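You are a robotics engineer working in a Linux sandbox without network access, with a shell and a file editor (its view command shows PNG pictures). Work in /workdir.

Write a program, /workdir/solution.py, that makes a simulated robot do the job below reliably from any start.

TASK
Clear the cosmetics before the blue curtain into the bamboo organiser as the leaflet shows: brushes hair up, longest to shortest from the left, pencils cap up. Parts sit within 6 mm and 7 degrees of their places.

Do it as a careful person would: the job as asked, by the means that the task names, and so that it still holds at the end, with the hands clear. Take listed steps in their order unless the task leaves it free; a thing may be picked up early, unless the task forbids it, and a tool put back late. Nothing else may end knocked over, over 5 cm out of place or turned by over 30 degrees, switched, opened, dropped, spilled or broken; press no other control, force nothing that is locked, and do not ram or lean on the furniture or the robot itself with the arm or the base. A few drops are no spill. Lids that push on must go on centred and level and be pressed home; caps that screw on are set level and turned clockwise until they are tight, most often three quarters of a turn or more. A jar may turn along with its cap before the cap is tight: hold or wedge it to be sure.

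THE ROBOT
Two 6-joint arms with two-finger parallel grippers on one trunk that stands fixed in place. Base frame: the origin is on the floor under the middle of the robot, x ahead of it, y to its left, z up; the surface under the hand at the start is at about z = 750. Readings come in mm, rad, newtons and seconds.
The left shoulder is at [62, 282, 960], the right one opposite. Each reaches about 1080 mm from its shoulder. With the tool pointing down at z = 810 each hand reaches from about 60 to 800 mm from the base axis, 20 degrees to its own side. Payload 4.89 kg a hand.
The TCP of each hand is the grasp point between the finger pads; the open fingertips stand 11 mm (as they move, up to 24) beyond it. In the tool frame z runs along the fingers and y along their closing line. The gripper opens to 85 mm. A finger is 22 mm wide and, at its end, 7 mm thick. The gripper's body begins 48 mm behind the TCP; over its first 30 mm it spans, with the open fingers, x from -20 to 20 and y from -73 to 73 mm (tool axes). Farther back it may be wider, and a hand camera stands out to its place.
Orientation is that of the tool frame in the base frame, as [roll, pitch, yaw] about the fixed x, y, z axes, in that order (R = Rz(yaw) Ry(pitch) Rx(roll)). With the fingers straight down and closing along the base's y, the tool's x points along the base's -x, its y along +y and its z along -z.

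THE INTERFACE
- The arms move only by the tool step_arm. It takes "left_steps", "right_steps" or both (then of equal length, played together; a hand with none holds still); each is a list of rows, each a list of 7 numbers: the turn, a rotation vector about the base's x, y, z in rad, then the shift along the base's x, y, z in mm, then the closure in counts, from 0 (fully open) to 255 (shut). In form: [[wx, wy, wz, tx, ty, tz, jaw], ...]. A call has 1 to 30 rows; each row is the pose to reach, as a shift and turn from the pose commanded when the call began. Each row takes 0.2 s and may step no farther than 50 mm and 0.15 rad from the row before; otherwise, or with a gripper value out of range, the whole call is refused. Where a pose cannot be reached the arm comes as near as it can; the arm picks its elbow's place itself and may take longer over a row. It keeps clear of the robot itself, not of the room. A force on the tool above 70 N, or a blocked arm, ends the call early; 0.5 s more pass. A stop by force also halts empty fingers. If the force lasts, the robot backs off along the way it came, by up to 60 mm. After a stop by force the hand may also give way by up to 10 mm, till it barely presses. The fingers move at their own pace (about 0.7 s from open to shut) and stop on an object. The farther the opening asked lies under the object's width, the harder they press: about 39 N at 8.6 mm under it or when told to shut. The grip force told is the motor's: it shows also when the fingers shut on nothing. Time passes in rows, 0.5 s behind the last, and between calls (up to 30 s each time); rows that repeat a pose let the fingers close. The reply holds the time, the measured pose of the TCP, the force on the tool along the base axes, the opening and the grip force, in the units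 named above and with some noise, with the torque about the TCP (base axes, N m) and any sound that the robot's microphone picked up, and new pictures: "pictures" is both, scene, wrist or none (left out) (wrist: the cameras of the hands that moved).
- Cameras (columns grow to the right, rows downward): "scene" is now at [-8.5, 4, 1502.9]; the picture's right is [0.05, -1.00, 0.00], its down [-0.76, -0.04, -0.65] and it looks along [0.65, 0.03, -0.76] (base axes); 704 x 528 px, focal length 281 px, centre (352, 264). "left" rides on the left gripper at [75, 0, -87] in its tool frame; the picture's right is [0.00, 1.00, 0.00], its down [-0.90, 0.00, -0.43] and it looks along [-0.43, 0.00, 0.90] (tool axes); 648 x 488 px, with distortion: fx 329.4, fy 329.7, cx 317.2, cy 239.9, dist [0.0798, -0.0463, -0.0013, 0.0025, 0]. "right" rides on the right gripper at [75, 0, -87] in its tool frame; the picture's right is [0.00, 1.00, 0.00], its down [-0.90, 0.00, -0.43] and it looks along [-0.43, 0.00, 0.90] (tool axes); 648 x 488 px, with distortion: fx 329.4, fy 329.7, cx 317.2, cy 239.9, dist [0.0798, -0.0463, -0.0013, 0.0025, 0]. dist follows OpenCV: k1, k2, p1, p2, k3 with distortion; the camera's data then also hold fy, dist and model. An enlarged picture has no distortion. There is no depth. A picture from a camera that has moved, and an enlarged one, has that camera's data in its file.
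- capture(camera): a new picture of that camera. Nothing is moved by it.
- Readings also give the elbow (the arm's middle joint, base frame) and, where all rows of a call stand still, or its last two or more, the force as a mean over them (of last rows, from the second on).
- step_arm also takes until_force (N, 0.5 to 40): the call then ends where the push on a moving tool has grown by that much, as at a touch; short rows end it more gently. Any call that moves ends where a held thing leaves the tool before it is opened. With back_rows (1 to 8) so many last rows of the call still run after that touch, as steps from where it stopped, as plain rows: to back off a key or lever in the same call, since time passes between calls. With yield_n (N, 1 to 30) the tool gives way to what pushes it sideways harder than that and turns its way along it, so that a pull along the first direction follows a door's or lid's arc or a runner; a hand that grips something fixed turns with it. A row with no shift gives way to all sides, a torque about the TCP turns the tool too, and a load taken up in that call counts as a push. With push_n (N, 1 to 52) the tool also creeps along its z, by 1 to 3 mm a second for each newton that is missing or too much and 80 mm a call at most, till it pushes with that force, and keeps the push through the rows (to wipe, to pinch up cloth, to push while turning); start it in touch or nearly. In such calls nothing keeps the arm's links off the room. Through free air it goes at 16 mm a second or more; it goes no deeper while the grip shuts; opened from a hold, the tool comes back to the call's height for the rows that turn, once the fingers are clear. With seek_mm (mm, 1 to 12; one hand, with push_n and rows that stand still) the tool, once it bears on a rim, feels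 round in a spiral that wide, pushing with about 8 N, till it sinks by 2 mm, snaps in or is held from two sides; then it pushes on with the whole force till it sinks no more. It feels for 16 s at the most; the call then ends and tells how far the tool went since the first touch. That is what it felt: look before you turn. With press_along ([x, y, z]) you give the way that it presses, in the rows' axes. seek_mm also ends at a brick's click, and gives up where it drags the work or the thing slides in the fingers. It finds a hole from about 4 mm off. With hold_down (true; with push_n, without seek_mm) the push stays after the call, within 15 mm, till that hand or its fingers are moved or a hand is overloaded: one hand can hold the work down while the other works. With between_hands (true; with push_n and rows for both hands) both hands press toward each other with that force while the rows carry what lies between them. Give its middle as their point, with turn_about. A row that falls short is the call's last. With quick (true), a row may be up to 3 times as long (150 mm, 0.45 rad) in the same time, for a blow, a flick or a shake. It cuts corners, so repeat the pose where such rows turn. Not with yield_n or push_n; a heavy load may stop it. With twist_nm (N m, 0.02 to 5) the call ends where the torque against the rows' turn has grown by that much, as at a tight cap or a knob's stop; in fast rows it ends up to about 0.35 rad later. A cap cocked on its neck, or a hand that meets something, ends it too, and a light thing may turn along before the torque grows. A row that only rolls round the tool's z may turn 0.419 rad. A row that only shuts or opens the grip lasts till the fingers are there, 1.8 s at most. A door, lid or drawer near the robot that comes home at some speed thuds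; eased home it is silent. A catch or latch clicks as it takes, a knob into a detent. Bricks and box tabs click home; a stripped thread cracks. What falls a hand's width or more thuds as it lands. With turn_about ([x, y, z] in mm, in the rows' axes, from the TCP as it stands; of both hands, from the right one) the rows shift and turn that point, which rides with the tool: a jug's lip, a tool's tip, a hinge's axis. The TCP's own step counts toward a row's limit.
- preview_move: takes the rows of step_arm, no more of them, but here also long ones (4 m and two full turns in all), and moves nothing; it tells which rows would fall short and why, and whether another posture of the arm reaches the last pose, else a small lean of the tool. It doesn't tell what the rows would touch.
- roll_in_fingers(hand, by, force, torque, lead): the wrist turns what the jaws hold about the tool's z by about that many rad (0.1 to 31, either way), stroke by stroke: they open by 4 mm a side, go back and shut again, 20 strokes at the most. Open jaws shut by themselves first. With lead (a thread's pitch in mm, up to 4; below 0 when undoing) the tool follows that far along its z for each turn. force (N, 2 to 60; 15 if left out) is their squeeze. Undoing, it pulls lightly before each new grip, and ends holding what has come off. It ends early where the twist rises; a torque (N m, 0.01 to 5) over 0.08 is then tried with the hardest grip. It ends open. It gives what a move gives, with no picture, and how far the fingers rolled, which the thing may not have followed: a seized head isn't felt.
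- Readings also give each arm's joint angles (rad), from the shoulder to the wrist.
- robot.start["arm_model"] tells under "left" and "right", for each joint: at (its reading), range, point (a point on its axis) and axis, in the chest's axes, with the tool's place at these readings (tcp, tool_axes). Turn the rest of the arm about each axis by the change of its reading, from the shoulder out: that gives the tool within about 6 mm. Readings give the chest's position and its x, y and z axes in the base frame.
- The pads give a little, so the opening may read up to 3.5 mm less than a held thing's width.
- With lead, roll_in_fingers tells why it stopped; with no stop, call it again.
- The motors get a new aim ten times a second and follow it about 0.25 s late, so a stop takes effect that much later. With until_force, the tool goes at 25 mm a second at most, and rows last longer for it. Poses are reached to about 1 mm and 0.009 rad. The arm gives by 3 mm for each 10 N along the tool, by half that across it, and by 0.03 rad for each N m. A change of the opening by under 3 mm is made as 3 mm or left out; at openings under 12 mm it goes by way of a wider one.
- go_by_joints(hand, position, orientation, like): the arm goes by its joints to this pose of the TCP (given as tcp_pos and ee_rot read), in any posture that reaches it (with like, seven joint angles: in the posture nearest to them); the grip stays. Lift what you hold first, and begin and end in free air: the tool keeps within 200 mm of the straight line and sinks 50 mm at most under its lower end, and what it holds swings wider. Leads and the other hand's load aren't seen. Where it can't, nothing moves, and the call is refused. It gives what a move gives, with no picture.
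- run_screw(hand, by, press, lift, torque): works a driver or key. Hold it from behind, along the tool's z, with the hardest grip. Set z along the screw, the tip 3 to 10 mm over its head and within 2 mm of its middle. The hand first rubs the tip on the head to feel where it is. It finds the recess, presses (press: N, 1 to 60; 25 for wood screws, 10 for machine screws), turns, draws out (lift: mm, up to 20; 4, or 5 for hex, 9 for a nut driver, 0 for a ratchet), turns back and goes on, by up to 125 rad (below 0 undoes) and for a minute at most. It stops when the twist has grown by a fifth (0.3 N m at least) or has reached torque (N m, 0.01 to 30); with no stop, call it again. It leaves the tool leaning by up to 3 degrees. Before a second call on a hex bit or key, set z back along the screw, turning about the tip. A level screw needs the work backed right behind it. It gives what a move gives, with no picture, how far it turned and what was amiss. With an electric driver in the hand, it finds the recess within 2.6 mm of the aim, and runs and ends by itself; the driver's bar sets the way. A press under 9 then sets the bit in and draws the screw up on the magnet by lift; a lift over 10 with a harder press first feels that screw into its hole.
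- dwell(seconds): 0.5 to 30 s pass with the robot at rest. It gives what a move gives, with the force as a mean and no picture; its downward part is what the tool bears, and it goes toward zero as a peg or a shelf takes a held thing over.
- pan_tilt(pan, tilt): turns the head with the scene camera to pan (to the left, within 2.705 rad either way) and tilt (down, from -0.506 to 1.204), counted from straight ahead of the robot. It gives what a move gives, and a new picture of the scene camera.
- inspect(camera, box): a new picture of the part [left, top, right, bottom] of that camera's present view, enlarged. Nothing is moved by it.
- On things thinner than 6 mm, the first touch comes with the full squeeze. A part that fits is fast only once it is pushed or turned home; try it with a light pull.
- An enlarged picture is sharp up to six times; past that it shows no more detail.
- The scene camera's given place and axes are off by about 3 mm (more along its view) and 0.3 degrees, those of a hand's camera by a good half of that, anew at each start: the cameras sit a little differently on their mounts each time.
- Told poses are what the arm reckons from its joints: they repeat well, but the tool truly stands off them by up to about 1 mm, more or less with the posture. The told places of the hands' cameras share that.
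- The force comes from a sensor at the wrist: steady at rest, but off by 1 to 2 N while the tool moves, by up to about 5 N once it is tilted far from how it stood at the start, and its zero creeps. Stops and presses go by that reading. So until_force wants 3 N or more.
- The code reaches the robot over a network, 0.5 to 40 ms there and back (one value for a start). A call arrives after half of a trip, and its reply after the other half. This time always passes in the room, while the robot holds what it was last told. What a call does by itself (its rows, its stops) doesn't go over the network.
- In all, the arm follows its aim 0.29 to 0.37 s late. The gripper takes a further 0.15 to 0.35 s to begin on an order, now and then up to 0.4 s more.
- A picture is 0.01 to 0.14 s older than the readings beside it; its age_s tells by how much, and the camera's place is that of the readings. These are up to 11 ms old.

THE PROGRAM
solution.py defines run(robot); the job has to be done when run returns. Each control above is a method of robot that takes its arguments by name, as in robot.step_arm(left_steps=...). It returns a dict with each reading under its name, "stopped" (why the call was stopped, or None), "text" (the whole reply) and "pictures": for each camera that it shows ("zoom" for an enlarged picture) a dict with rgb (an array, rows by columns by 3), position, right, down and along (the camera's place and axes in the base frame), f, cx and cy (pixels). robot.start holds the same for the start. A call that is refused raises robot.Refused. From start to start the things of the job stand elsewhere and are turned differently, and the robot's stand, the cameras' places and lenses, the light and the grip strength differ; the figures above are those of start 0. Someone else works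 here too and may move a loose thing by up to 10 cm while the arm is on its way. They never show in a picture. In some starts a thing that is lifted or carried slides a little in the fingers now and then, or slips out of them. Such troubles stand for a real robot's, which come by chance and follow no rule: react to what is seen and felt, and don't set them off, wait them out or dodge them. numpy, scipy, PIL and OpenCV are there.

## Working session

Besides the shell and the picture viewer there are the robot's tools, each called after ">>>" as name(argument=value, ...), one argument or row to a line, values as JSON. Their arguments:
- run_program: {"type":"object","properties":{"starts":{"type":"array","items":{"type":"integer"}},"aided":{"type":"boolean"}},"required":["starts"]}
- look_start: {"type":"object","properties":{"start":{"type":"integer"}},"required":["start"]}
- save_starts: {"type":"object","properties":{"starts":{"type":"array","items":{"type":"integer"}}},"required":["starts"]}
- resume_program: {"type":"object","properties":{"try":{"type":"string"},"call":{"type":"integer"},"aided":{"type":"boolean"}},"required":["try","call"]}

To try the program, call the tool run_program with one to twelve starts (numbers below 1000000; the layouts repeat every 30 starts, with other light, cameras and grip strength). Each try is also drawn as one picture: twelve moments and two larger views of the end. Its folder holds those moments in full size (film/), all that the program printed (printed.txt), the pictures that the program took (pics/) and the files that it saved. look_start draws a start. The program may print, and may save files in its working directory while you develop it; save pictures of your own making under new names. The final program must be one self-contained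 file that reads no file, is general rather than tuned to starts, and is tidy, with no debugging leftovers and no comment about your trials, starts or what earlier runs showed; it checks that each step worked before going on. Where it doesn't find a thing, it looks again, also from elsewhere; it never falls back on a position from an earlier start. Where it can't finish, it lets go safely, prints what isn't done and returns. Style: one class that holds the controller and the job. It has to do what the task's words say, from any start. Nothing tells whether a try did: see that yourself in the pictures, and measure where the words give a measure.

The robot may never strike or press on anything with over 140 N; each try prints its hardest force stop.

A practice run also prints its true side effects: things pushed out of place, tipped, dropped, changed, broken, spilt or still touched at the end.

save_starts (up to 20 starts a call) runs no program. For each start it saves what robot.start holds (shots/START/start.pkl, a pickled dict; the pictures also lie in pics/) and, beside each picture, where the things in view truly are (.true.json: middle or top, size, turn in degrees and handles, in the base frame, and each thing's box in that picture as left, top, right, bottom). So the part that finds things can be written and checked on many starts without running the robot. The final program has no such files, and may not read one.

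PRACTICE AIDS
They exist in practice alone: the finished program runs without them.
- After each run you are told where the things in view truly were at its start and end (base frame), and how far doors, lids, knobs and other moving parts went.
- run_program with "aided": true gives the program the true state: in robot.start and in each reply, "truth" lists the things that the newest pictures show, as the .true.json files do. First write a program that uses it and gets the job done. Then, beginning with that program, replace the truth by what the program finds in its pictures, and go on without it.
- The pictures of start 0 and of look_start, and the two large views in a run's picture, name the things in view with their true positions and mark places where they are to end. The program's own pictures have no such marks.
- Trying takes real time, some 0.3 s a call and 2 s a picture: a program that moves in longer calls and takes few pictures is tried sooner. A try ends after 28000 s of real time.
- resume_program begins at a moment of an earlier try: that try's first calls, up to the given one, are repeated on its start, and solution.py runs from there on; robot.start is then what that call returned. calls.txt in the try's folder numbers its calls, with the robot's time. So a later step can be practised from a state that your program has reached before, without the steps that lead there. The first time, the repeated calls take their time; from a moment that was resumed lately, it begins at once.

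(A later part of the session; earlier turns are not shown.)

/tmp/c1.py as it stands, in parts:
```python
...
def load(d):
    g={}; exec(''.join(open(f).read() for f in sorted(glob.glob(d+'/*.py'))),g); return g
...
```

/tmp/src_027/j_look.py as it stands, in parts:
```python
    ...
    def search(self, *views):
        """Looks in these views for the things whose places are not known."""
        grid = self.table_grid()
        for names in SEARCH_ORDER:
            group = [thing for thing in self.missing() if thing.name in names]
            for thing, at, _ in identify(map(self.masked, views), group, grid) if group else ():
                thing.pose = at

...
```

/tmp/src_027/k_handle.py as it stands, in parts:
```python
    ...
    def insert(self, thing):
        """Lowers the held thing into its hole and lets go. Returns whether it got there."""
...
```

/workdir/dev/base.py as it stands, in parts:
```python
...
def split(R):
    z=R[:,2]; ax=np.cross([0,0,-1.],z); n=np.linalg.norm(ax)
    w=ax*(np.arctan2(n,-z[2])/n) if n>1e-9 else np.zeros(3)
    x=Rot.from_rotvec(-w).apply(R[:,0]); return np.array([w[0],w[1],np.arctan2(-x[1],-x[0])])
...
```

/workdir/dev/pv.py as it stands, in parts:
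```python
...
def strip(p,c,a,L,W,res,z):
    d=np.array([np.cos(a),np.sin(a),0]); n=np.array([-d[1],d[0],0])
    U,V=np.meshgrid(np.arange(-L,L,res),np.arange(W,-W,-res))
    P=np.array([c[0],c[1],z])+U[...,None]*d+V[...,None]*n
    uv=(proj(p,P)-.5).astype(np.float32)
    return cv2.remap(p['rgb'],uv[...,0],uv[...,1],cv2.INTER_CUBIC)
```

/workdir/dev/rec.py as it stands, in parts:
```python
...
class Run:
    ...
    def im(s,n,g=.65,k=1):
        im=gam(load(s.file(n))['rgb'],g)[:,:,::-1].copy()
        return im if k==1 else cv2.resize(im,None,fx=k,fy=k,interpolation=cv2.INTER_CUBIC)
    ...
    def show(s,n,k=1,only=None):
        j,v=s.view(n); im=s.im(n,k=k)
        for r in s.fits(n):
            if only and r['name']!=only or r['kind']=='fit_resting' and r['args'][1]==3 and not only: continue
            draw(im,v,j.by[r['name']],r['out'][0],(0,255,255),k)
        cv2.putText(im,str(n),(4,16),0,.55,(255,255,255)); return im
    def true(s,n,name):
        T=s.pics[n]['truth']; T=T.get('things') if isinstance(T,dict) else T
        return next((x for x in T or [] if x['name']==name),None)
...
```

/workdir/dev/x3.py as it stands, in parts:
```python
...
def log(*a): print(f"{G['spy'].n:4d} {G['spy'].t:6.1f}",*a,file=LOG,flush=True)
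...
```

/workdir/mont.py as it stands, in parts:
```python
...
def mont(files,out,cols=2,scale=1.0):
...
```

View /workdir/runs/028_start193/film.png

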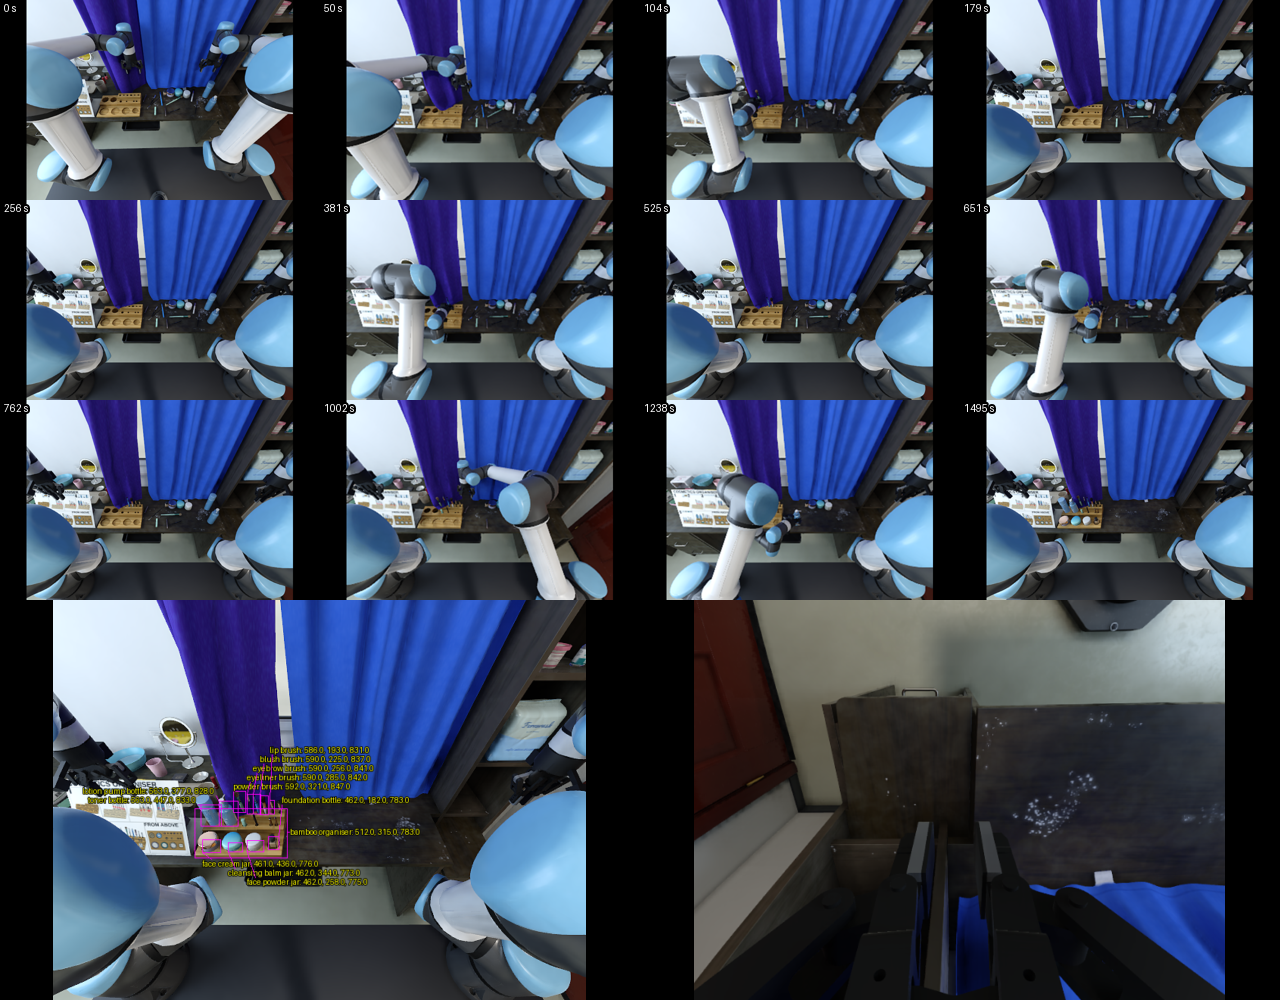

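```bash
cd /workdir; export OMP_NUM_THREADS=1; python3 - <<'E'
import sys; sys.path.insert(0,'dev')
from rec import *
R=Run('028_start193'); print(sorted(R.pics)[:90]); print(open(R.dir+'/printed.txt').read()[-1500:])
mont([R.show(n) for n in (70,94,95,96,107,108)  if n in R.pics],'/workdir/pics/a.png',3)
E
```

```text
[3, 4, 7, 8, 10, 11, 13, 14, 16, 18, 19, 21, 22, 28, 30, 31, 32, 33, 35, 36, 37, 39, 40, 41, 42, 44, 45, 46, 48, 49, 50, 52, 53, 54, 56, 57, 58, 60, 61, 70, 95, 96, 98, 99, 101, 102, 104, 105, 107, 108, 110, 111, 113, 114, 116, 117, 119, 120, 122, 123, 125, 126, 128, 129, 131, 132, 134, 135, 137, 138, 140, 141, 143, 144, 146, 147, 149, 150, 152, 153, 155, 156, 158, 159, 161, 162, 164, 165, 167, 168]
All is in the organiser.
t 1495 calls 815 insert powder brush failed@85; measure_organiser  failed@138; measure_organiser  failed@183; grasp lip brush failed@314; grasp lip brush failed@337; insert powder brush failed@444; noroute@513; lift_out powder brush failed@513; noroute@812
```

```bash
cd /workdir; export OMP_NUM_THREADS=1; python3 - <<'E'
import sys; sys.path.insert(0,'dev')
from rec import *
R=Run('028_start193')
ims=[cv2.imread(R.dir+'/pics/000_scene.png') if os.path.exists(R.dir+'/pics/000_scene.png') else R.im(3)]
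ims+=[R.show(n) for n in (3,4,7,10,13,16,18,70,95,200)  if n in R.pics]
mont(ims,'/workdir/pics/a.png',3)
E
head -40 runs/028_start193/calls.txt | cut -c1-170; ls runs/028_start193/pics | head
```

```text
1 2.9 s step_arm
2 6.5 s step_arm
3 7.6 s pan_tilt
4 7.9 s inspect
5 11.3 s step_arm
6 14.6 s step_arm
7 14.6 s capture
8 14.7 s inspect
9 17.5 s step_arm
10 17.6 s capture
11 17.6 s inspect
12 21.5 s step_arm
13 21.6 s capture
14 21.6 s inspect
15 25.4 s step_arm
16 25.4 s inspect
17 30.6 s step_arm
18 30.7 s capture
19 30.7 s inspect
20 33.2 s step_arm
21 33.2 s capture
22 33.3 s inspect
23 38.4 s step_arm
24 38.4 s capture
25 38.5 s inspect
26 38.5 s inspect
27 38.6 s inspect
28 38.6 s inspect
29 50.4 s step_arm
30 50.4 s capture
31 50.5 s inspect
32 50.6 s inspect
33 50.7 s inspect
34 53.2 s step_arm
35 53.3 s capture
36 53.3 s inspect
37 53.4 s inspect
38 55.5 s step_arm
39 55.6 s capture
40 55.6 s inspect
000_left.json
000_left.png
000_right.json
000_right.png
000_scene.json
000_scene.png
004_scene.json
004_scene.png
005_zoom.json
005_zoom.png
```

View /workdir/pics/a.png

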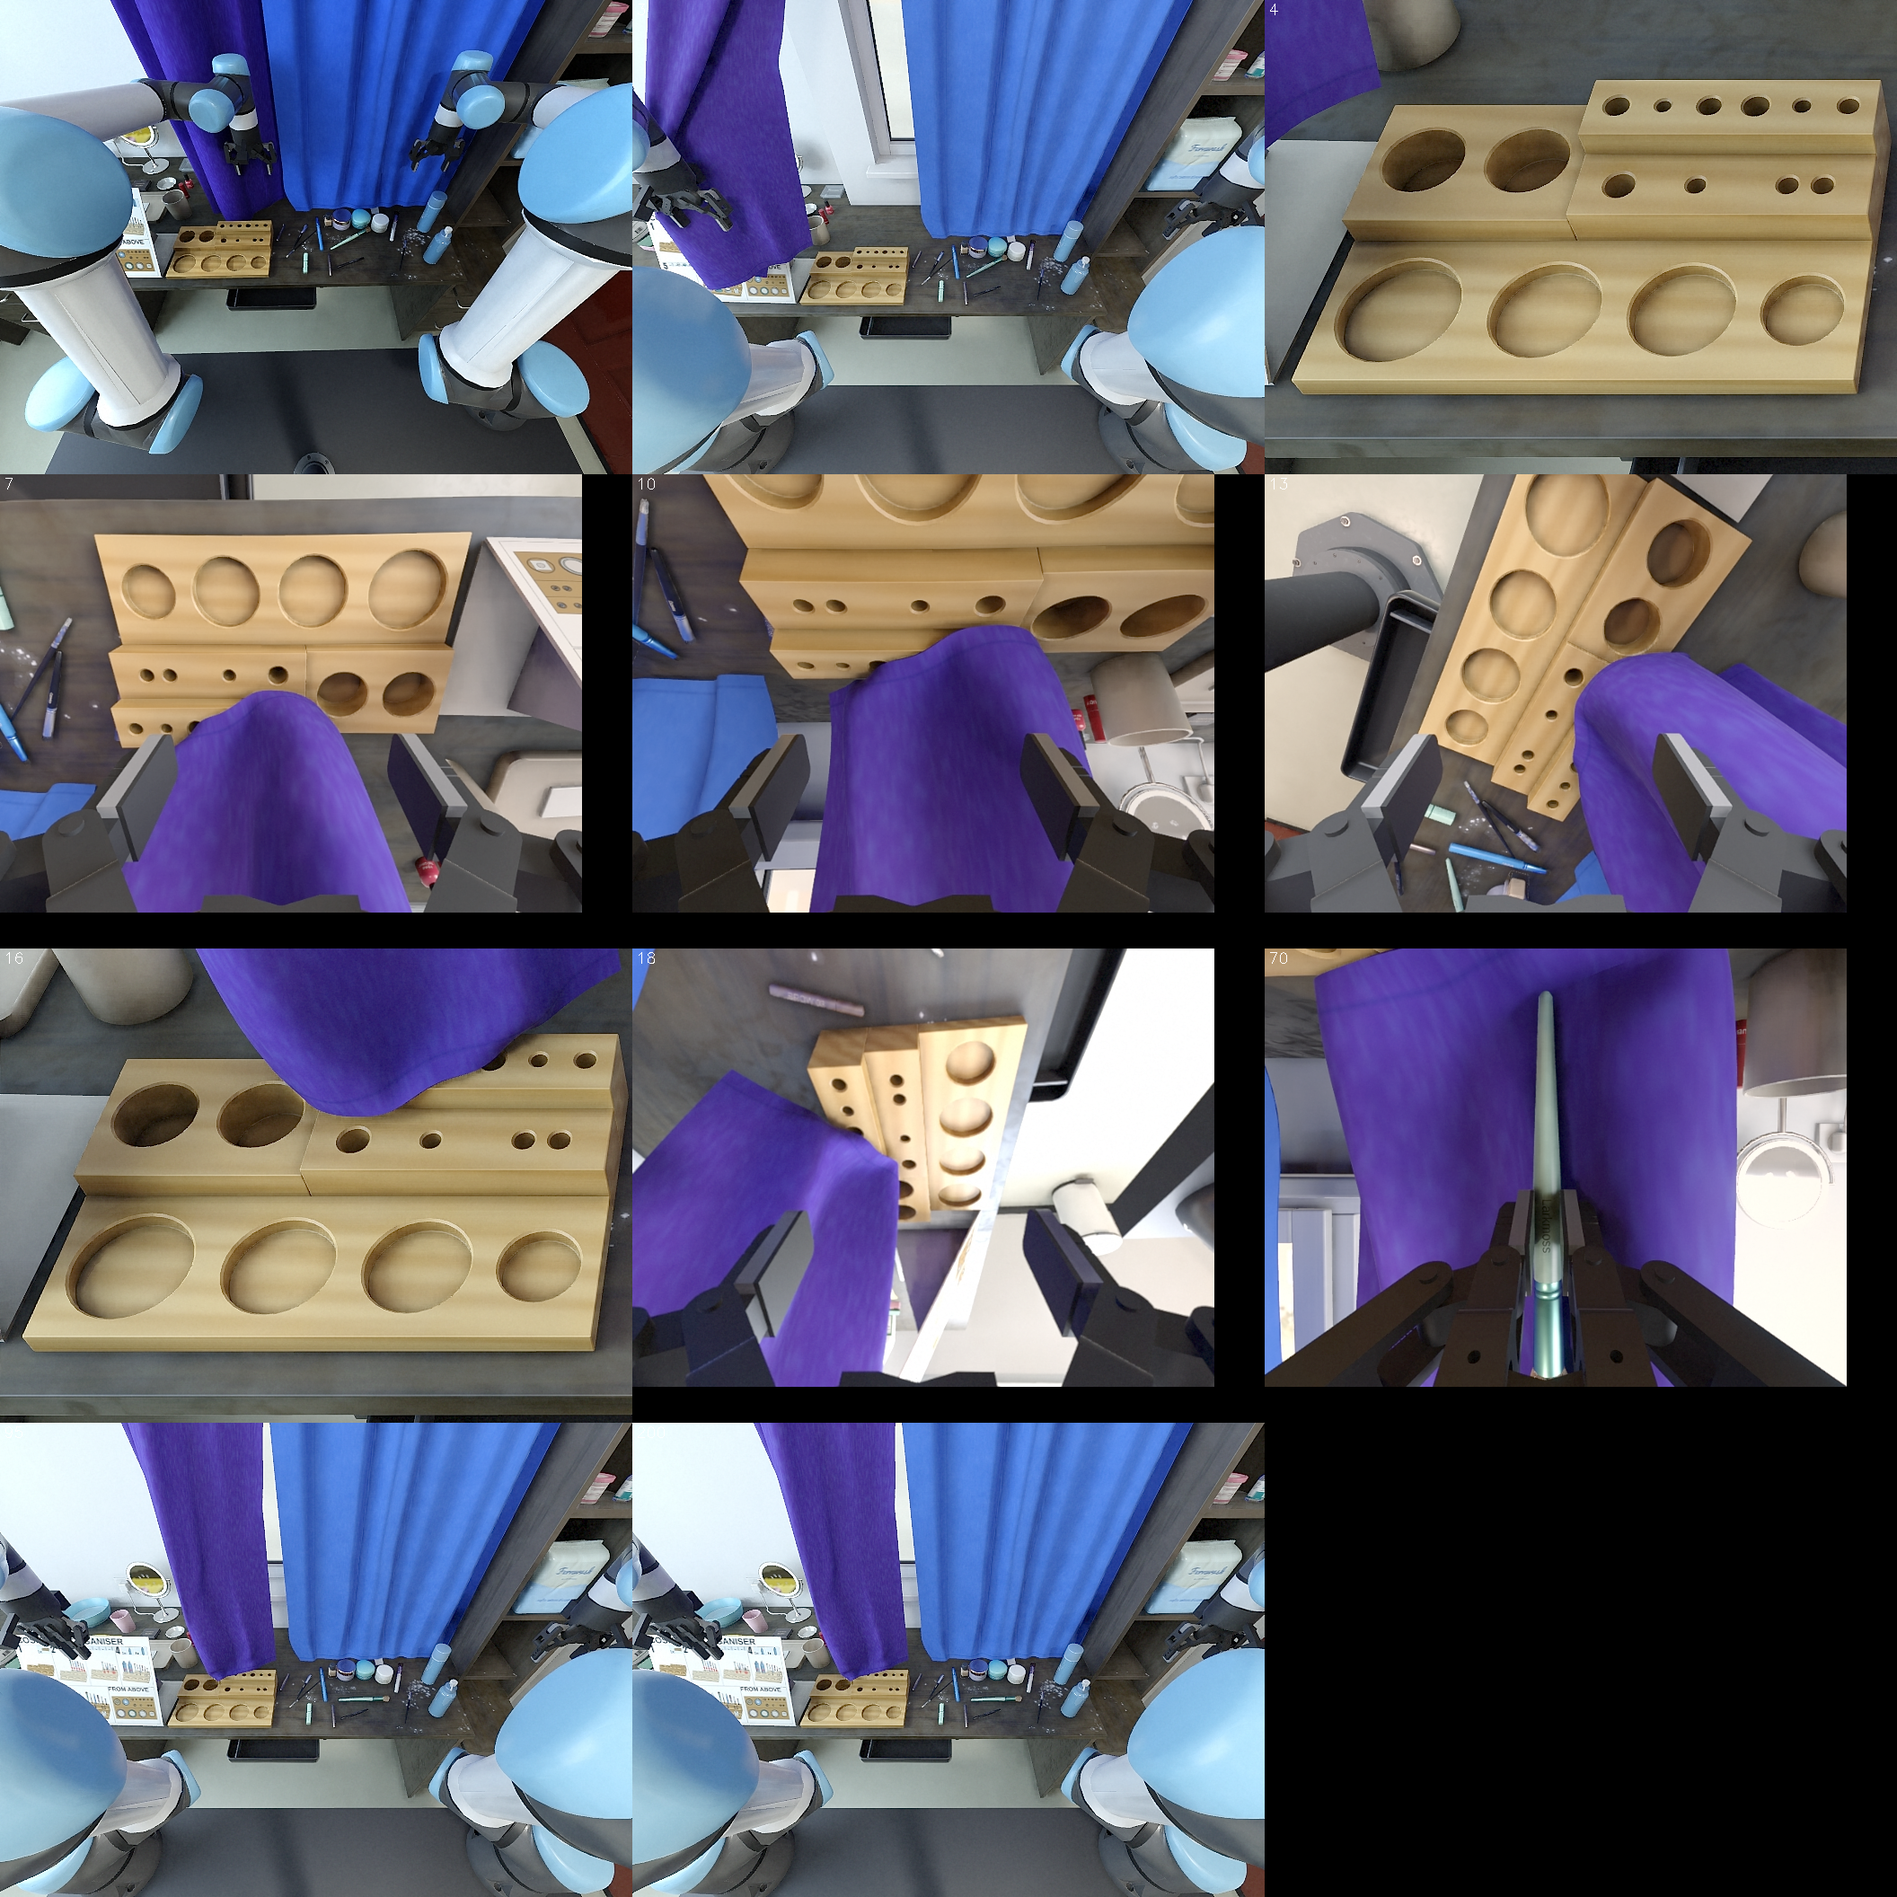

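```bash
cd /workdir; export OMP_NUM_THREADS=1; cat dev/lib.py; grep -n -A12 "^PARKED\|^CRUISE\|^LEFT_STANDS" src/a_tables.py | head -60; python3 - <<'E'
import sys; sys.path.insert(0,'dev')
from lib import *
import pickle,json
for s in range(30):
    st=pickle.load(open(f'shots/{s}/start.pkl','rb'))
    T=json.load(open(glob.glob(f'shots/{s}/pics/*scene.true.json')[0]))
    T=T.get('things') if isinstance(T,dict) else T
    O=[x for x in T if 'organiser' in x['name']][0]['centre']
    L=np.array(st['left_tcp_pos']); Rr=np.array(st['right_tcp_pos'])
    print(s,O,'L',(L-[O[0],O[1],0]).round(),np.round(st['left_ee_rot'],2),'R',(Rr-[O[0],O[1],0]).round(),np.round(st['right_ee_rot'],2))
E
```

```text
import glob, json, os, sys
import numpy as np, cv2
sys.path+=['/workdir','/workdir/dev']
_src=''.join(open(f).read() for f in sorted(glob.glob('/workdir/src/*.py')))
open('/workdir/dev/built.py','w').write(_src)
from built import *
from pv import load, truth, OFF, gam
from mont import mont
np.set_printoptions(suppress=True,linewidth=170,precision=2)
def true_things(s):
    T=truth(s); out={}
    for n in THINGS:
        t=Thing(n)
        if n not in T: continue
        c=T[n]['centre']; t.pose=resting_pose(t,c[0],c[1],np.radians(T[n]['yaw']+OFF.get(n,90))); out[n]=t
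    return out,np.array(T['bamboo organiser']['centre'][:2]+[0.])
def draw(im,view,t,at=None,col=(0,255,255),k=1):
    at=t.pose if at is None else at
    P,V=outline(t,carry(np.linalg.inv(at),view.eye))
    for u,v in project(view,carry(at,P)):
        if abs(u)<5000 and abs(v)<5000: cv2.circle(im,(int((u+.5)*k),int((v+.5)*k)),0,col,-1)
CAM=np.eye(4); CAM[:3,:3]=np.column_stack([[0,1,0],unit(np.array([-.9,0,-.43])),unit(np.array([-.43,0,.9]))]); CAM[:3,3]=(75,0,-87)
def tool_of(p):
    M=np.eye(4); M[:3,:3]=np.column_stack([p['right'],p['down'],p['along']]); M[:3,3]=p['position']; return M@np.linalg.inv(CAM)
def shots(run):
    """[(camera, plain or None, [zooms])] in order"""
    out=[]
    for f in sorted(glob.glob(run+'/pics/*.png'))[3:]:
        k=f.split('_')[-1][:-4]
        if k=='zoom' and json.load(open(f[:-3]+'json'))['position'][2]>1400:
            if out[-1][0]!='scene': out.append(('scene',None,[]))
        if k=='zoom': out[-1][2].append(f)
        else: out.append((k,f,[]))
    return out
def hview(f,mount=np.zeros(6),gap=85):
    p=load(f); v=remounted(make_view(p),mount)
    if p['position'][2]<1400: hide_hand(v,tool_of(p),gap)
    return v
25:PARKED = {'left': (400, 540, 1120), 'right': (400, -560, 1100)}
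26:CRUISE = 1000.0  # an empty hand travels above everything that may stand on the table
27-OPEN_AIR = (480.0, 0.0)  # routes give way toward here, off the curtain and the shelf
28-LIKELY = 0.33  # least quality of a find
29-PRESENT = 0.36  # least outline score of a thing that is where it was expected
30-SNUG = 2.0  # slack under which a grip is taken only for want of a better one
31-GOOD_GRIP = 2.5  # merit at which a search for something better ends
32-
33-# The organiser's steps: two corners, from its middle, and the height of the top.
34-TIERS = (((-100, -170), (2, 170), 768), ((2, -170), (52, 24), 796),
35-         ((2, 24), (100, 170), 790), ((52, -170), (100, 24), 816))
36-
37-# How far from the organiser's edges the head's picture is searched, in one round after the other.
38-HEAD_REACHES = (12, 8, 6, 4, 3, 2)
--
41:LEFT_STANDS = (((-10, -50, 990), 1.1, 0.0), ((-20, 0, 990), 0.0, 0.0),
42-               ((-35, -60, 920), 0.0, 0.7), ((-20, 20, 990), -1.1, 0.0))
43-RIGHT_STANDS = (((0, -210, 1000), 1.5, 0.45), ((-110, -190, 1000), 0.8, 0.45))
44-
45-# Where the left hand stands to see what is in the organiser.
46-CHECK_STANDS = (((-40, -80, 960), 0.0, 0.75), ((-40, 70, 960), 0.3, 0.75),
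47-                ((-10, -120, 1010), 0.6, 0.4))
48-
49-# Where it stands, from the foot of a brush, to see from the side how that leans.
50-LEAN_STAND = ((-45, -100, 220), 1.0, 0.5)
51-
52-# Corners of the room above the table that the head camera searches, from the organiser's middle.
53-TABLE_SPAN = ((-128, -170, 750), (200, -170, 800), (-128, -830, 750), (190, -830, 920))
0 [562.0, 365.0, 783.0] L [  64.  -70. 1006.] [ 3.14  0.   -3.14] R [ 123. -627. 1009.] [-3.14  0.   -3.14]
1 [662.0, 315.0, 783.0] L [ -91. -152. 1047.] [-3.14  0.    3.14] R [ -38. -591. 1096.] [-3.14  0.    3.14]
2 [712.0, 265.0, 783.0] L [-176. -100. 1068.] [3.14 0.   3.14] R [ -55. -564. 1040.] [ 3.14  0.   -3.14]
3 [651.0, 418.0, 783.0] L [  64.  -93. 1007.] [3.14 0.   3.14] R [-114. -579. 1050.] [3.14 0.   3.14]
4 [612.0, 265.0, 783.0] L [  41. -105. 1004.] [-3.14  0.    3.14] R [  -1. -551. 1003.] [-3.14  0.    3.14]
5 [662.0, 315.0, 783.0] L [-116. -189. 1026.] [3.14 0.   3.14] R [-115. -615. 1108.] [-3.14  0.    3.14]
6 [712.0, 415.0, 783.0] L [ -80. -125. 1039.] [3.14 0.   3.14] R [-188. -614. 1102.] [ 3.14  0.   -3.14]
7 [612.0, 365.0, 783.0] L [ -56.  -73. 1047.] [ 3.14  0.   -3.14] R [ -88. -563. 1102.] [3.14 0.   3.14]
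8 [612.0, 365.0, 783.0] L [ -91. -157. 1012.] [3.14 0.   3.14] R [ -30. -589. 1096.] [3.14 0.   3.14]
9 [662.0, 465.0, 783.0] L [ -51.  -22. 1062.] [-3.14  0.    3.14] R [ -55. -610. 1104.] [3.14 0.   3.14]
10 [662.0, 365.0, 783.0] L [ -43. -136. 1088.] [-3.14  0.    3.14] R [-143. -577. 1083.] [3.14 0.   3.14]
11 [612.0, 315.0, 783.0] L [  32. -138. 1032.] [3.14 0.   3.14] R [   8. -655. 1088.] [ 3.14  0.   -3.14]
12 [562.0, 365.0, 783.0] L [ -47. -143. 1059.] [-3.14  0.   -3.14] R [ -45. -581. 1032.] [3.14 0.   3.14]
13 [512.0, 315.0, 783.0] L [ 107. -141. 1034.] [ 3.14 -0.    3.14] R [ 152. -624. 1097.] [-3.14  0.   -3.14]
14 [612.0, 315.0, 783.0] L [ -86. -121. 1016.] [ 3.14 -0.   -3.14] R [  14. -560. 1048.] [ 3.14  0.   -3.14]
15 [563.0, 417.0, 783.0] L [  -2. -182. 1006.] [3.14 0.   3.14] R [  51. -612. 1075.] [ 3.14  0.   -3.14]
16 [657.0, 417.0, 783.0] L [-107. -174. 1040.] [-3.14  0.    3.14] R [-131. -610. 1064.] [-3.14  0.    3.14]
17 [662.0, 465.0, 783.0] L [ -83. -160. 1011.] [-3.14  0.   -3.14] R [-109. -558. 1072.] [3.14 0.   3.14]
18 [562.0, 265.0, 783.0] L [ -14. -149. 1049.] [-3.14  0.   -3.14] R [  37. -628. 1091.] [-3.14  0.   -3.14]
19 [712.0, 365.0, 783.0] L [ -26.  -70. 1034.] [-3.14  0.   -3.14] R [-130. -565. 1091.] [3.14 0.   3.14]
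20 [562.0, 365.0, 783.0] L [  64. -131. 1007.] [-3.14  0.    3.14] R [ -26. -529. 1060.] [3.14 0.   3.14]
21 [662.0, 365.0, 783.0] L [   2.  -26. 1050.] [-3.14  0.    3.14] R [ -23. -672. 1033.] [-3.14  0.   -3.14]
22 [562.0, 315.0, 783.0] L [ -25. -156. 1088.] [-3.14  0.    3.14] R [  67. -590. 1097.] [-3.14  0.    3.14]
23 [662.0, 365.0, 783.0] L [-107. -157. 1051.] [-3.14 -0.    3.14] R [ -78. -543. 1101.] [-3.14  0.    3.14]
24 [512.0, 265.0, 783.0] L [  83. -152. 1086.] [-3.14  0.    3.14] R [ 119. -665. 1028.] [ 3.14  0.   -3.14]
25 [512.0, 415.0, 783.0] L [ -22. -144. 1005.] [3.14 0.   3.14] R [  62. -586. 1059.] [3.14 0.   3.14]
26 [712.0, 315.0, 783.0] L [-206.  -74. 1102.] [3.14 0.   3.14] R [-130. -538. 1111.] [-3.14  0.   -3.14]
27 [512.0, 415.0, 783.0] L [ -12. -162. 1068.] [-3.14  0.   -3.14] R [ 128. -586. 1015.] [ 3.14  0.   -3.14]
28 [712.0, 315.0, 783.0] L [-181. -134. 1087.] [3.14 0.   3.14] R [ -40. -653. 1023.] [ 3.14  0.   -3.14]
29 [612.0, 315.0, 783.0] L [  44.  -86. 1009.] [-3.14  0.    3.14] R [-102. -546. 1064.] [-3.14 -0.    3.14]
```

```bash
cd /workdir; export OMP_NUM_THREADS=1; sed -n '/^ 302 /,/^ 357 /p' runs/028_start193/log.txt | cut -c1-170; python3 - <<'E'
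import sys; sys.path.insert(0,'dev')
from rec import *
R=Run('028_start193'); print([n for n in sorted(R.pics) if 300<n<360])
mont([R.show(n) for n in (305,306,307,329,330,351,352)  if n in R.pics],'/workdir/pics/a.png',3)
E
grep -n "lip brush" -A4 src/a_tables.py | head -20
```

```text
 302  460.0    fit_leaning blush brush  d [-0.  -0.7 -0. ] score 0.65 share 1.00 true-est [0.4 0.5 0.2] tilt 0 yaw -150.0
 302  460.0 WITHDRAW blush brush None w 21.6 25.2
 302  460.0 PLAN lip brush -> ('lip brush', 'left', 'room 6.1 gap 17', array([ 494.5, -331.8,  776.3,  -21.9,    8.6,    0. ]), array([502.6, -30.8, 753.4])) 0.1s
 305  467.5    fit_resting lip brush (8, False) d [ 0.  -0.4  0.2] score 0.62 share 1.00 true-est [-1.1  1.3 -0.4] tilt 89 yaw 158.0
 306  467.5    fit_resting lip brush (1.5, False) d [0.  0.2 0.2] score 0.71 share 1.00 true-est [-1.4  1.2 -0.4] tilt 89 yaw 158.0
 306  467.5    fit_resting lip brush (7, False) d [0.  0.2 0.2] score 0.71 share 1.00 true-est [-1.4  1.2 -0.4] tilt 89 yaw 158.0
 309  473.0    feel (4.5, 4.0) False left to go [ 0.1 -0.2 -0.2] F [-0.2 -0.8  0.2]
 310  475.0    stop stopped in row 7 (left hand): the force on the tool changed by as much [] [ 495.1 -332.5  775.5] [-0.1 -0.7  1.2] 16.4
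 310  475.0    feel (0.8,) True left to go [ 0.2 -0.3  3.2] F [-0.1 -0.7  1.2]
 314  480.1 GRASP lip brush False w 16.8 25.2
 321  487.2    fit_resting lip brush (3, False) d [ 0.  -4.4  0. ] score 0.44 share 1.00 true-est [-3.8 -1.8 -0.4] tilt 89 yaw -115.0
 321  487.2 search 1 found [] missing []
 324  493.9    fit_resting lip brush (8, True) d [-0.  -7.4 -2. ] score 0.64 share 1.00 true-est [-0.8  0.3 -0.4] tilt 89 yaw -115.0
 324  493.9    fit_resting lip brush (8, True) d [ 0.  0. -0.] score 0.64 share 1.00 true-est [-0.8  0.3 -0.4] tilt 89 yaw -115.0
 325  493.9    fit_resting lip brush (1.5, False) d [ 0.  -0.3  0.5] score 0.69 share 1.00 true-est [-1.1  0.7 -0.4] tilt 89 yaw -115.0
 325  493.9    fit_resting lip brush (7, False) d [ 0.  -0.3  0.5] score 0.69 share 1.00 true-est [-1.1  0.7 -0.4] tilt 89 yaw -115.0
 325  493.9    ferrule_width lip brush 6.8
 325  493.9 SURVEY  None w 85.2 25.2
 325  493.9 PLAN lip brush -> ('lip brush', 'left', 'room 7.7 gap 17', array([ 483.9, -335.5,  776.3,  154.7,   -8.5,    0. ]), array([502.6, -30.8, 753.4])) 0.1s
 328  502.7    fit_resting lip brush (8, False) d [-0.   0.3 -1. ] score 0.77 share 1.00 true-est [-0.3  0.1 -0.4] tilt 89 yaw -115.0
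 329  502.7    fit_resting lip brush (1.5, False) d [ 0.  -0.   0.2] score 0.77 share 1.00 true-est [-0.5  0.2 -0.4] tilt 89 yaw -115.0
 329  502.7    fit_resting lip brush (7, False) d [ 0.  -0.   0.2] score 0.77 share 1.00 true-est [-0.5  0.2 -0.4] tilt 89 yaw -115.0
 332  508.9    feel (4.5, 4.0) False left to go [-0.   0.1  0.5] F [ 0.3 -0.2  0.7]
 333  511.2    stop stopped in row 9 (left hand): the force on the tool changed by as much [] [ 483.3 -335.1  775.6] [ 0.3 -0.9  1.1] 16.8
 333  511.2    feel (0.8,) True left to go [-0.  -0.1  3.3] F [ 0.3 -0.9  1.1]
 337  516.2    not at left [ 0.2  1.2 -5.1] [ 482.9 -336.   851.   154.8   -8.4    0.3]
 337  516.2 GRASP lip brush False w 16.8 25.2
 344  524.7    fit_resting lip brush (3, False) d [ 0.  -3.1 -0. ] score 0.38 share 1.00 true-est [-2.2 -2.   0.6] tilt 89 yaw -114.0
 344  524.7 search 1 found [] missing []
 347  531.5    fit_resting lip brush (8, True) d [ 0.  -7.5  0.2] score 0.61 share 1.00 true-est [-0.7  2.1  0.6] tilt 89 yaw -114.0
 347  531.5    fit_resting lip brush (8, True) d [-0.  0.  0.] score 0.61 share 1.00 true-est [-0.7  2.1  0.6] tilt 89 yaw -114.0
 348  531.5    fit_resting lip brush (1.5, False) d [0.  1.3 0.2] score 0.70 share 1.00 true-est [-1.4  1.   0.6] tilt 89 yaw -114.0
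 348  531.5    fit_resting lip brush (7, False) d [0.  1.3 0.2] score 0.70 share 1.00 true-est [-1.4  1.   0.6] tilt 89 yaw -114.0
 348  531.5    ferrule_width lip brush 6.8
 348  531.5 SURVEY  None w 85.2 25.2
 348  531.5 PLAN lip brush -> ('lip brush', 'left', 'room 6.4 gap 17', array([ 464.4, -332.5,  774.9,  -25.5,   -0. ,    0. ]), array([502.6, -30.8, 753.4])) 0.1s
 350  534.5    fit_resting lip brush (8, False) d [ 0.  -0.8  0.3] score 0.60 share 1.00 true-est [-1.3  1.8  0.6] tilt 89 yaw -114.0
 351  534.5    fit_resting lip brush (1.5, False) d [0.  0.8 0.3] score 0.69 share 1.00 true-est [-1.9  1.2  0.6] tilt 89 yaw -114.0
 351  534.5    fit_resting lip brush (7, False) d [0.  0.8 0.2] score 0.69 share 1.00 true-est [-1.9  1.2  0.6] tilt 89 yaw -114.0
 354  540.6    feel (4.5, 4.0) False left to go [-0.1  0.3 -0.9] F [-0.5  0.   0.2]
 355  542.6    stop stopped in row 7 (left hand): the force on the tool changed by as much [] [ 464.9 -332.7  774. ] [-0.4  0.1  1.3] 17.2
 355  542.6    feel (0.8,) True left to go [0.  0.  3.1] F [-0.4  0.1  1.3]
 357  544.9 GRASP lip brush True w 6.4 25.2
[302, 305, 306, 321, 324, 325, 328, 329, 344, 347, 348, 350, 351]
90:    'lip brush': dict(
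91-        parts=[(71, 1.7, 3.5, 'black'), (100.5, 3.5, 3.3, 'black'), (139.5, 3.3, 3.3, 'metal'),
92-               (151, 3.0, 2.5, None)],
93-        hole=(77, -120, 816, 5.3), rest=(3.0, 3.8), grip=(76, 122), ferrule=100.5,
94-        slant=((0.5, 0, 0), (0, 0.02, 0))),
--
158:    ('eyeliner brush', 'lip brush', 'eyeshadow brush', 'eyebrow pencil', 'lip liner'),
159-    ('eyeliner pen',),
160-)
```

View /workdir/pics/a.png

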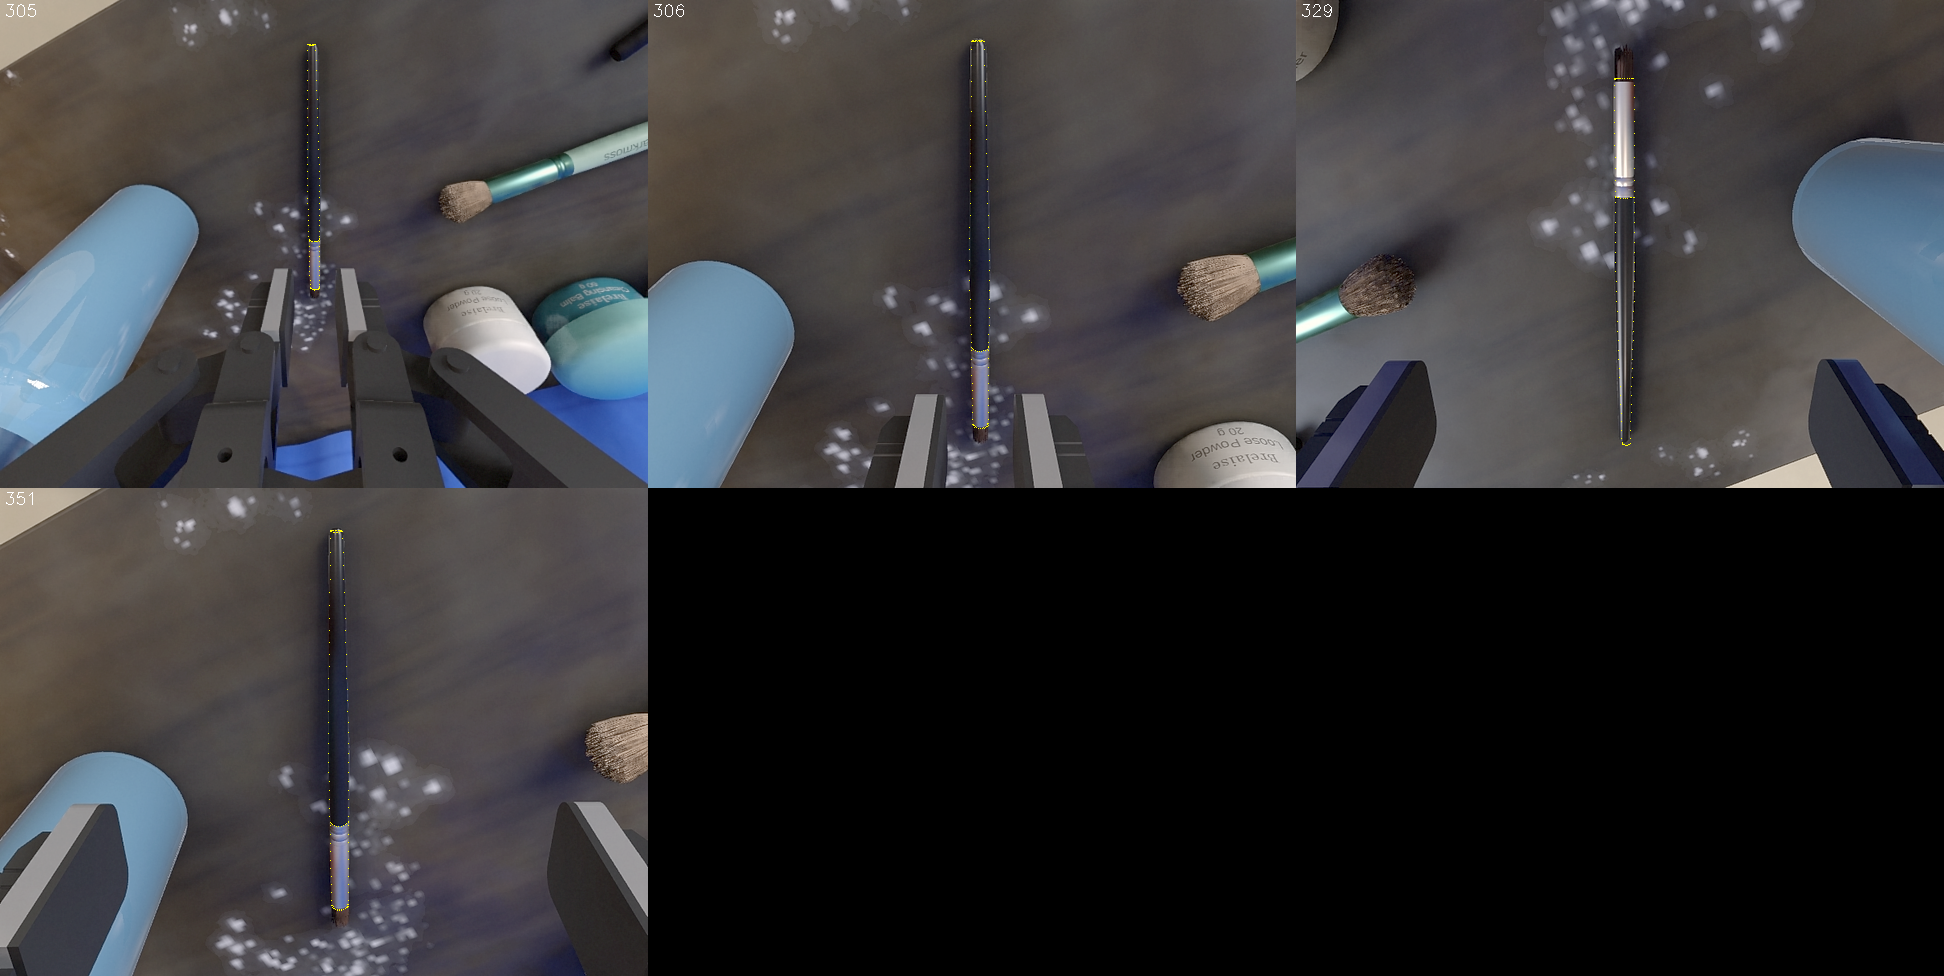

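```bash
cd /workdir; cat > dev/q6.py <<'E'
import glob,re,collections,sys
st=collections.defaultdict(lambda:[0,0]); 
for f in sorted(glob.glob('/workdir/runs/0[12][0-9]_*/log.txt')):
    if int(f.split('/')[-2][:3])<int(sys.argv[1]): continue
    plan=None; felt=0
    for l in open(f):
        m=re.search(r"PLAN .* -> \('([a-z ]+)', '(\w+)', 'room ([-\d.]+) gap (\d+)', array\(\[([^\]]*)\]\)",l)
        if m: plan=(m[1],m[2],[float(x) for x in m[5].split(',')]); felt=0; continue
        if 'feel (0.8,)' in l: felt=l
        m=re.search(r"GRASP ([a-z ]+) (True|False) w ([\d.]+) ([\d.]+)",l)
        if m and plan and felt:
            if plan[0] in('lip brush','eyeliner brush','lip liner','eyeliner pen','eyebrow pencil','eyeshadow brush'):
                k=(plan[0],abs(round(plan[2][4])),abs(round(plan[2][5]))); st[k][m[2]=='False']+=1
            if m[2]=='False': print(f.split('/')[-2],l.strip(),plan,felt[30:].strip())
for k in sorted(st): print(k,st[k])
E
python3 dev/q6.py 18
```

```text
019_start64 161  264.4 GRASP blush brush False w 18.0 25.7 ('blush brush', 'right', [754.6, -393.6, 777.1, -20.4, 17.1, 0.0]) e left to go [ 5.6 -2.  25.1] F [-0.2  0.7 -0.1]
019_start64 177  287.1 GRASP blush brush False w 18.0 24.8 ('blush brush', 'right', [754.3, -393.4, 777.1, -20.4, 17.1, 0.0]) e left to go [ 5.3 -2.4 24.6] F [-0.2  1.2  0. ]
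019_start71 205  351.3 GRASP lip brush False w 16.8 25.2 ('lip brush', 'left', [596.0, -327.8, 776.3, -49.7, 8.5, 0.0]) e left to go [-0.3 -0.1  3.1] F [0.  0.4 1. ]
019_start74 198  335.3 GRASP lip brush False w 16.8 25.2 ('lip brush', 'left', [626.7, -317.9, 776.3, -17.6, 8.5, 0.0]) e left to go [-0.2 -0.2  3.4] F [-0.1 -0.7  0.5]
028_start193 314  480.1 GRASP lip brush False w 16.8 25.2 ('lip brush', 'left', [494.5, -331.8, 776.3, -21.9, 8.6, 0.0]) e left to go [ 0.2 -0.3  3.2] F [-0.1 -0.7  1.2]
028_start193 337  516.2 GRASP lip brush False w 16.8 25.2 ('lip brush', 'left', [483.9, -335.5, 776.3, 154.7, -8.5, 0.0]) e left to go [-0.  -0.1  3.3] F [ 0.3 -0.9  1.1]
('eyebrow pencil', 0, 0) [26, 0]
('eyebrow pencil', 0, 7) [7, 0]
('eyebrow pencil', 0, 8) [2, 0]
('eyebrow pencil', 0, 9) [3, 0]
('eyebrow pencil', 8, 0) [17, 0]
('eyebrow pencil', 8, 7) [7, 0]
('eyebrow pencil', 9, 0) [9, 0]
('eyebrow pencil', 28, 0) [70, 0]
('eyebrow pencil', 38, 0) [2, 0]
('eyebrow pencil', 47, 0) [2, 0]
('eyebrow pencil', 57, 0) [3, 0]
('eyeliner brush', 0, 0) [8, 0]
('eyeliner brush', 8, 0) [3, 0]
('eyeliner brush', 20, 0) [3, 0]
('eyeliner brush', 28, 0) [55, 0]
('eyeliner brush', 38, 0) [20, 0]
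('eyeliner brush', 47, 0) [6, 0]
('eyeliner pen', 0, 0) [39, 0]
('eyeliner pen', 28, 0) [71, 0]
('eyeliner pen', 38, 0) [1, 0]
('eyeshadow brush', 0, 0) [76, 0]
('eyeshadow brush', 8, 0) [2, 0]
('eyeshadow brush', 20, 0) [7, 0]
('eyeshadow brush', 28, 0) [71, 0]
('lip brush', 0, 0) [52, 0]
('lip brush', 8, 0) [10, 3]
('lip brush', 9, 0) [7, 1]
('lip brush', 17, 0) [11, 0]
('lip brush', 20, 0) [5, 0]
('lip brush', 28, 0) [75, 0]
('lip liner', 0, 0) [18, 0]
('lip liner', 20, 0) [23, 0]
('lip liner', 28, 0) [53, 0]
('lip liner', 38, 0) [1, 0]
```

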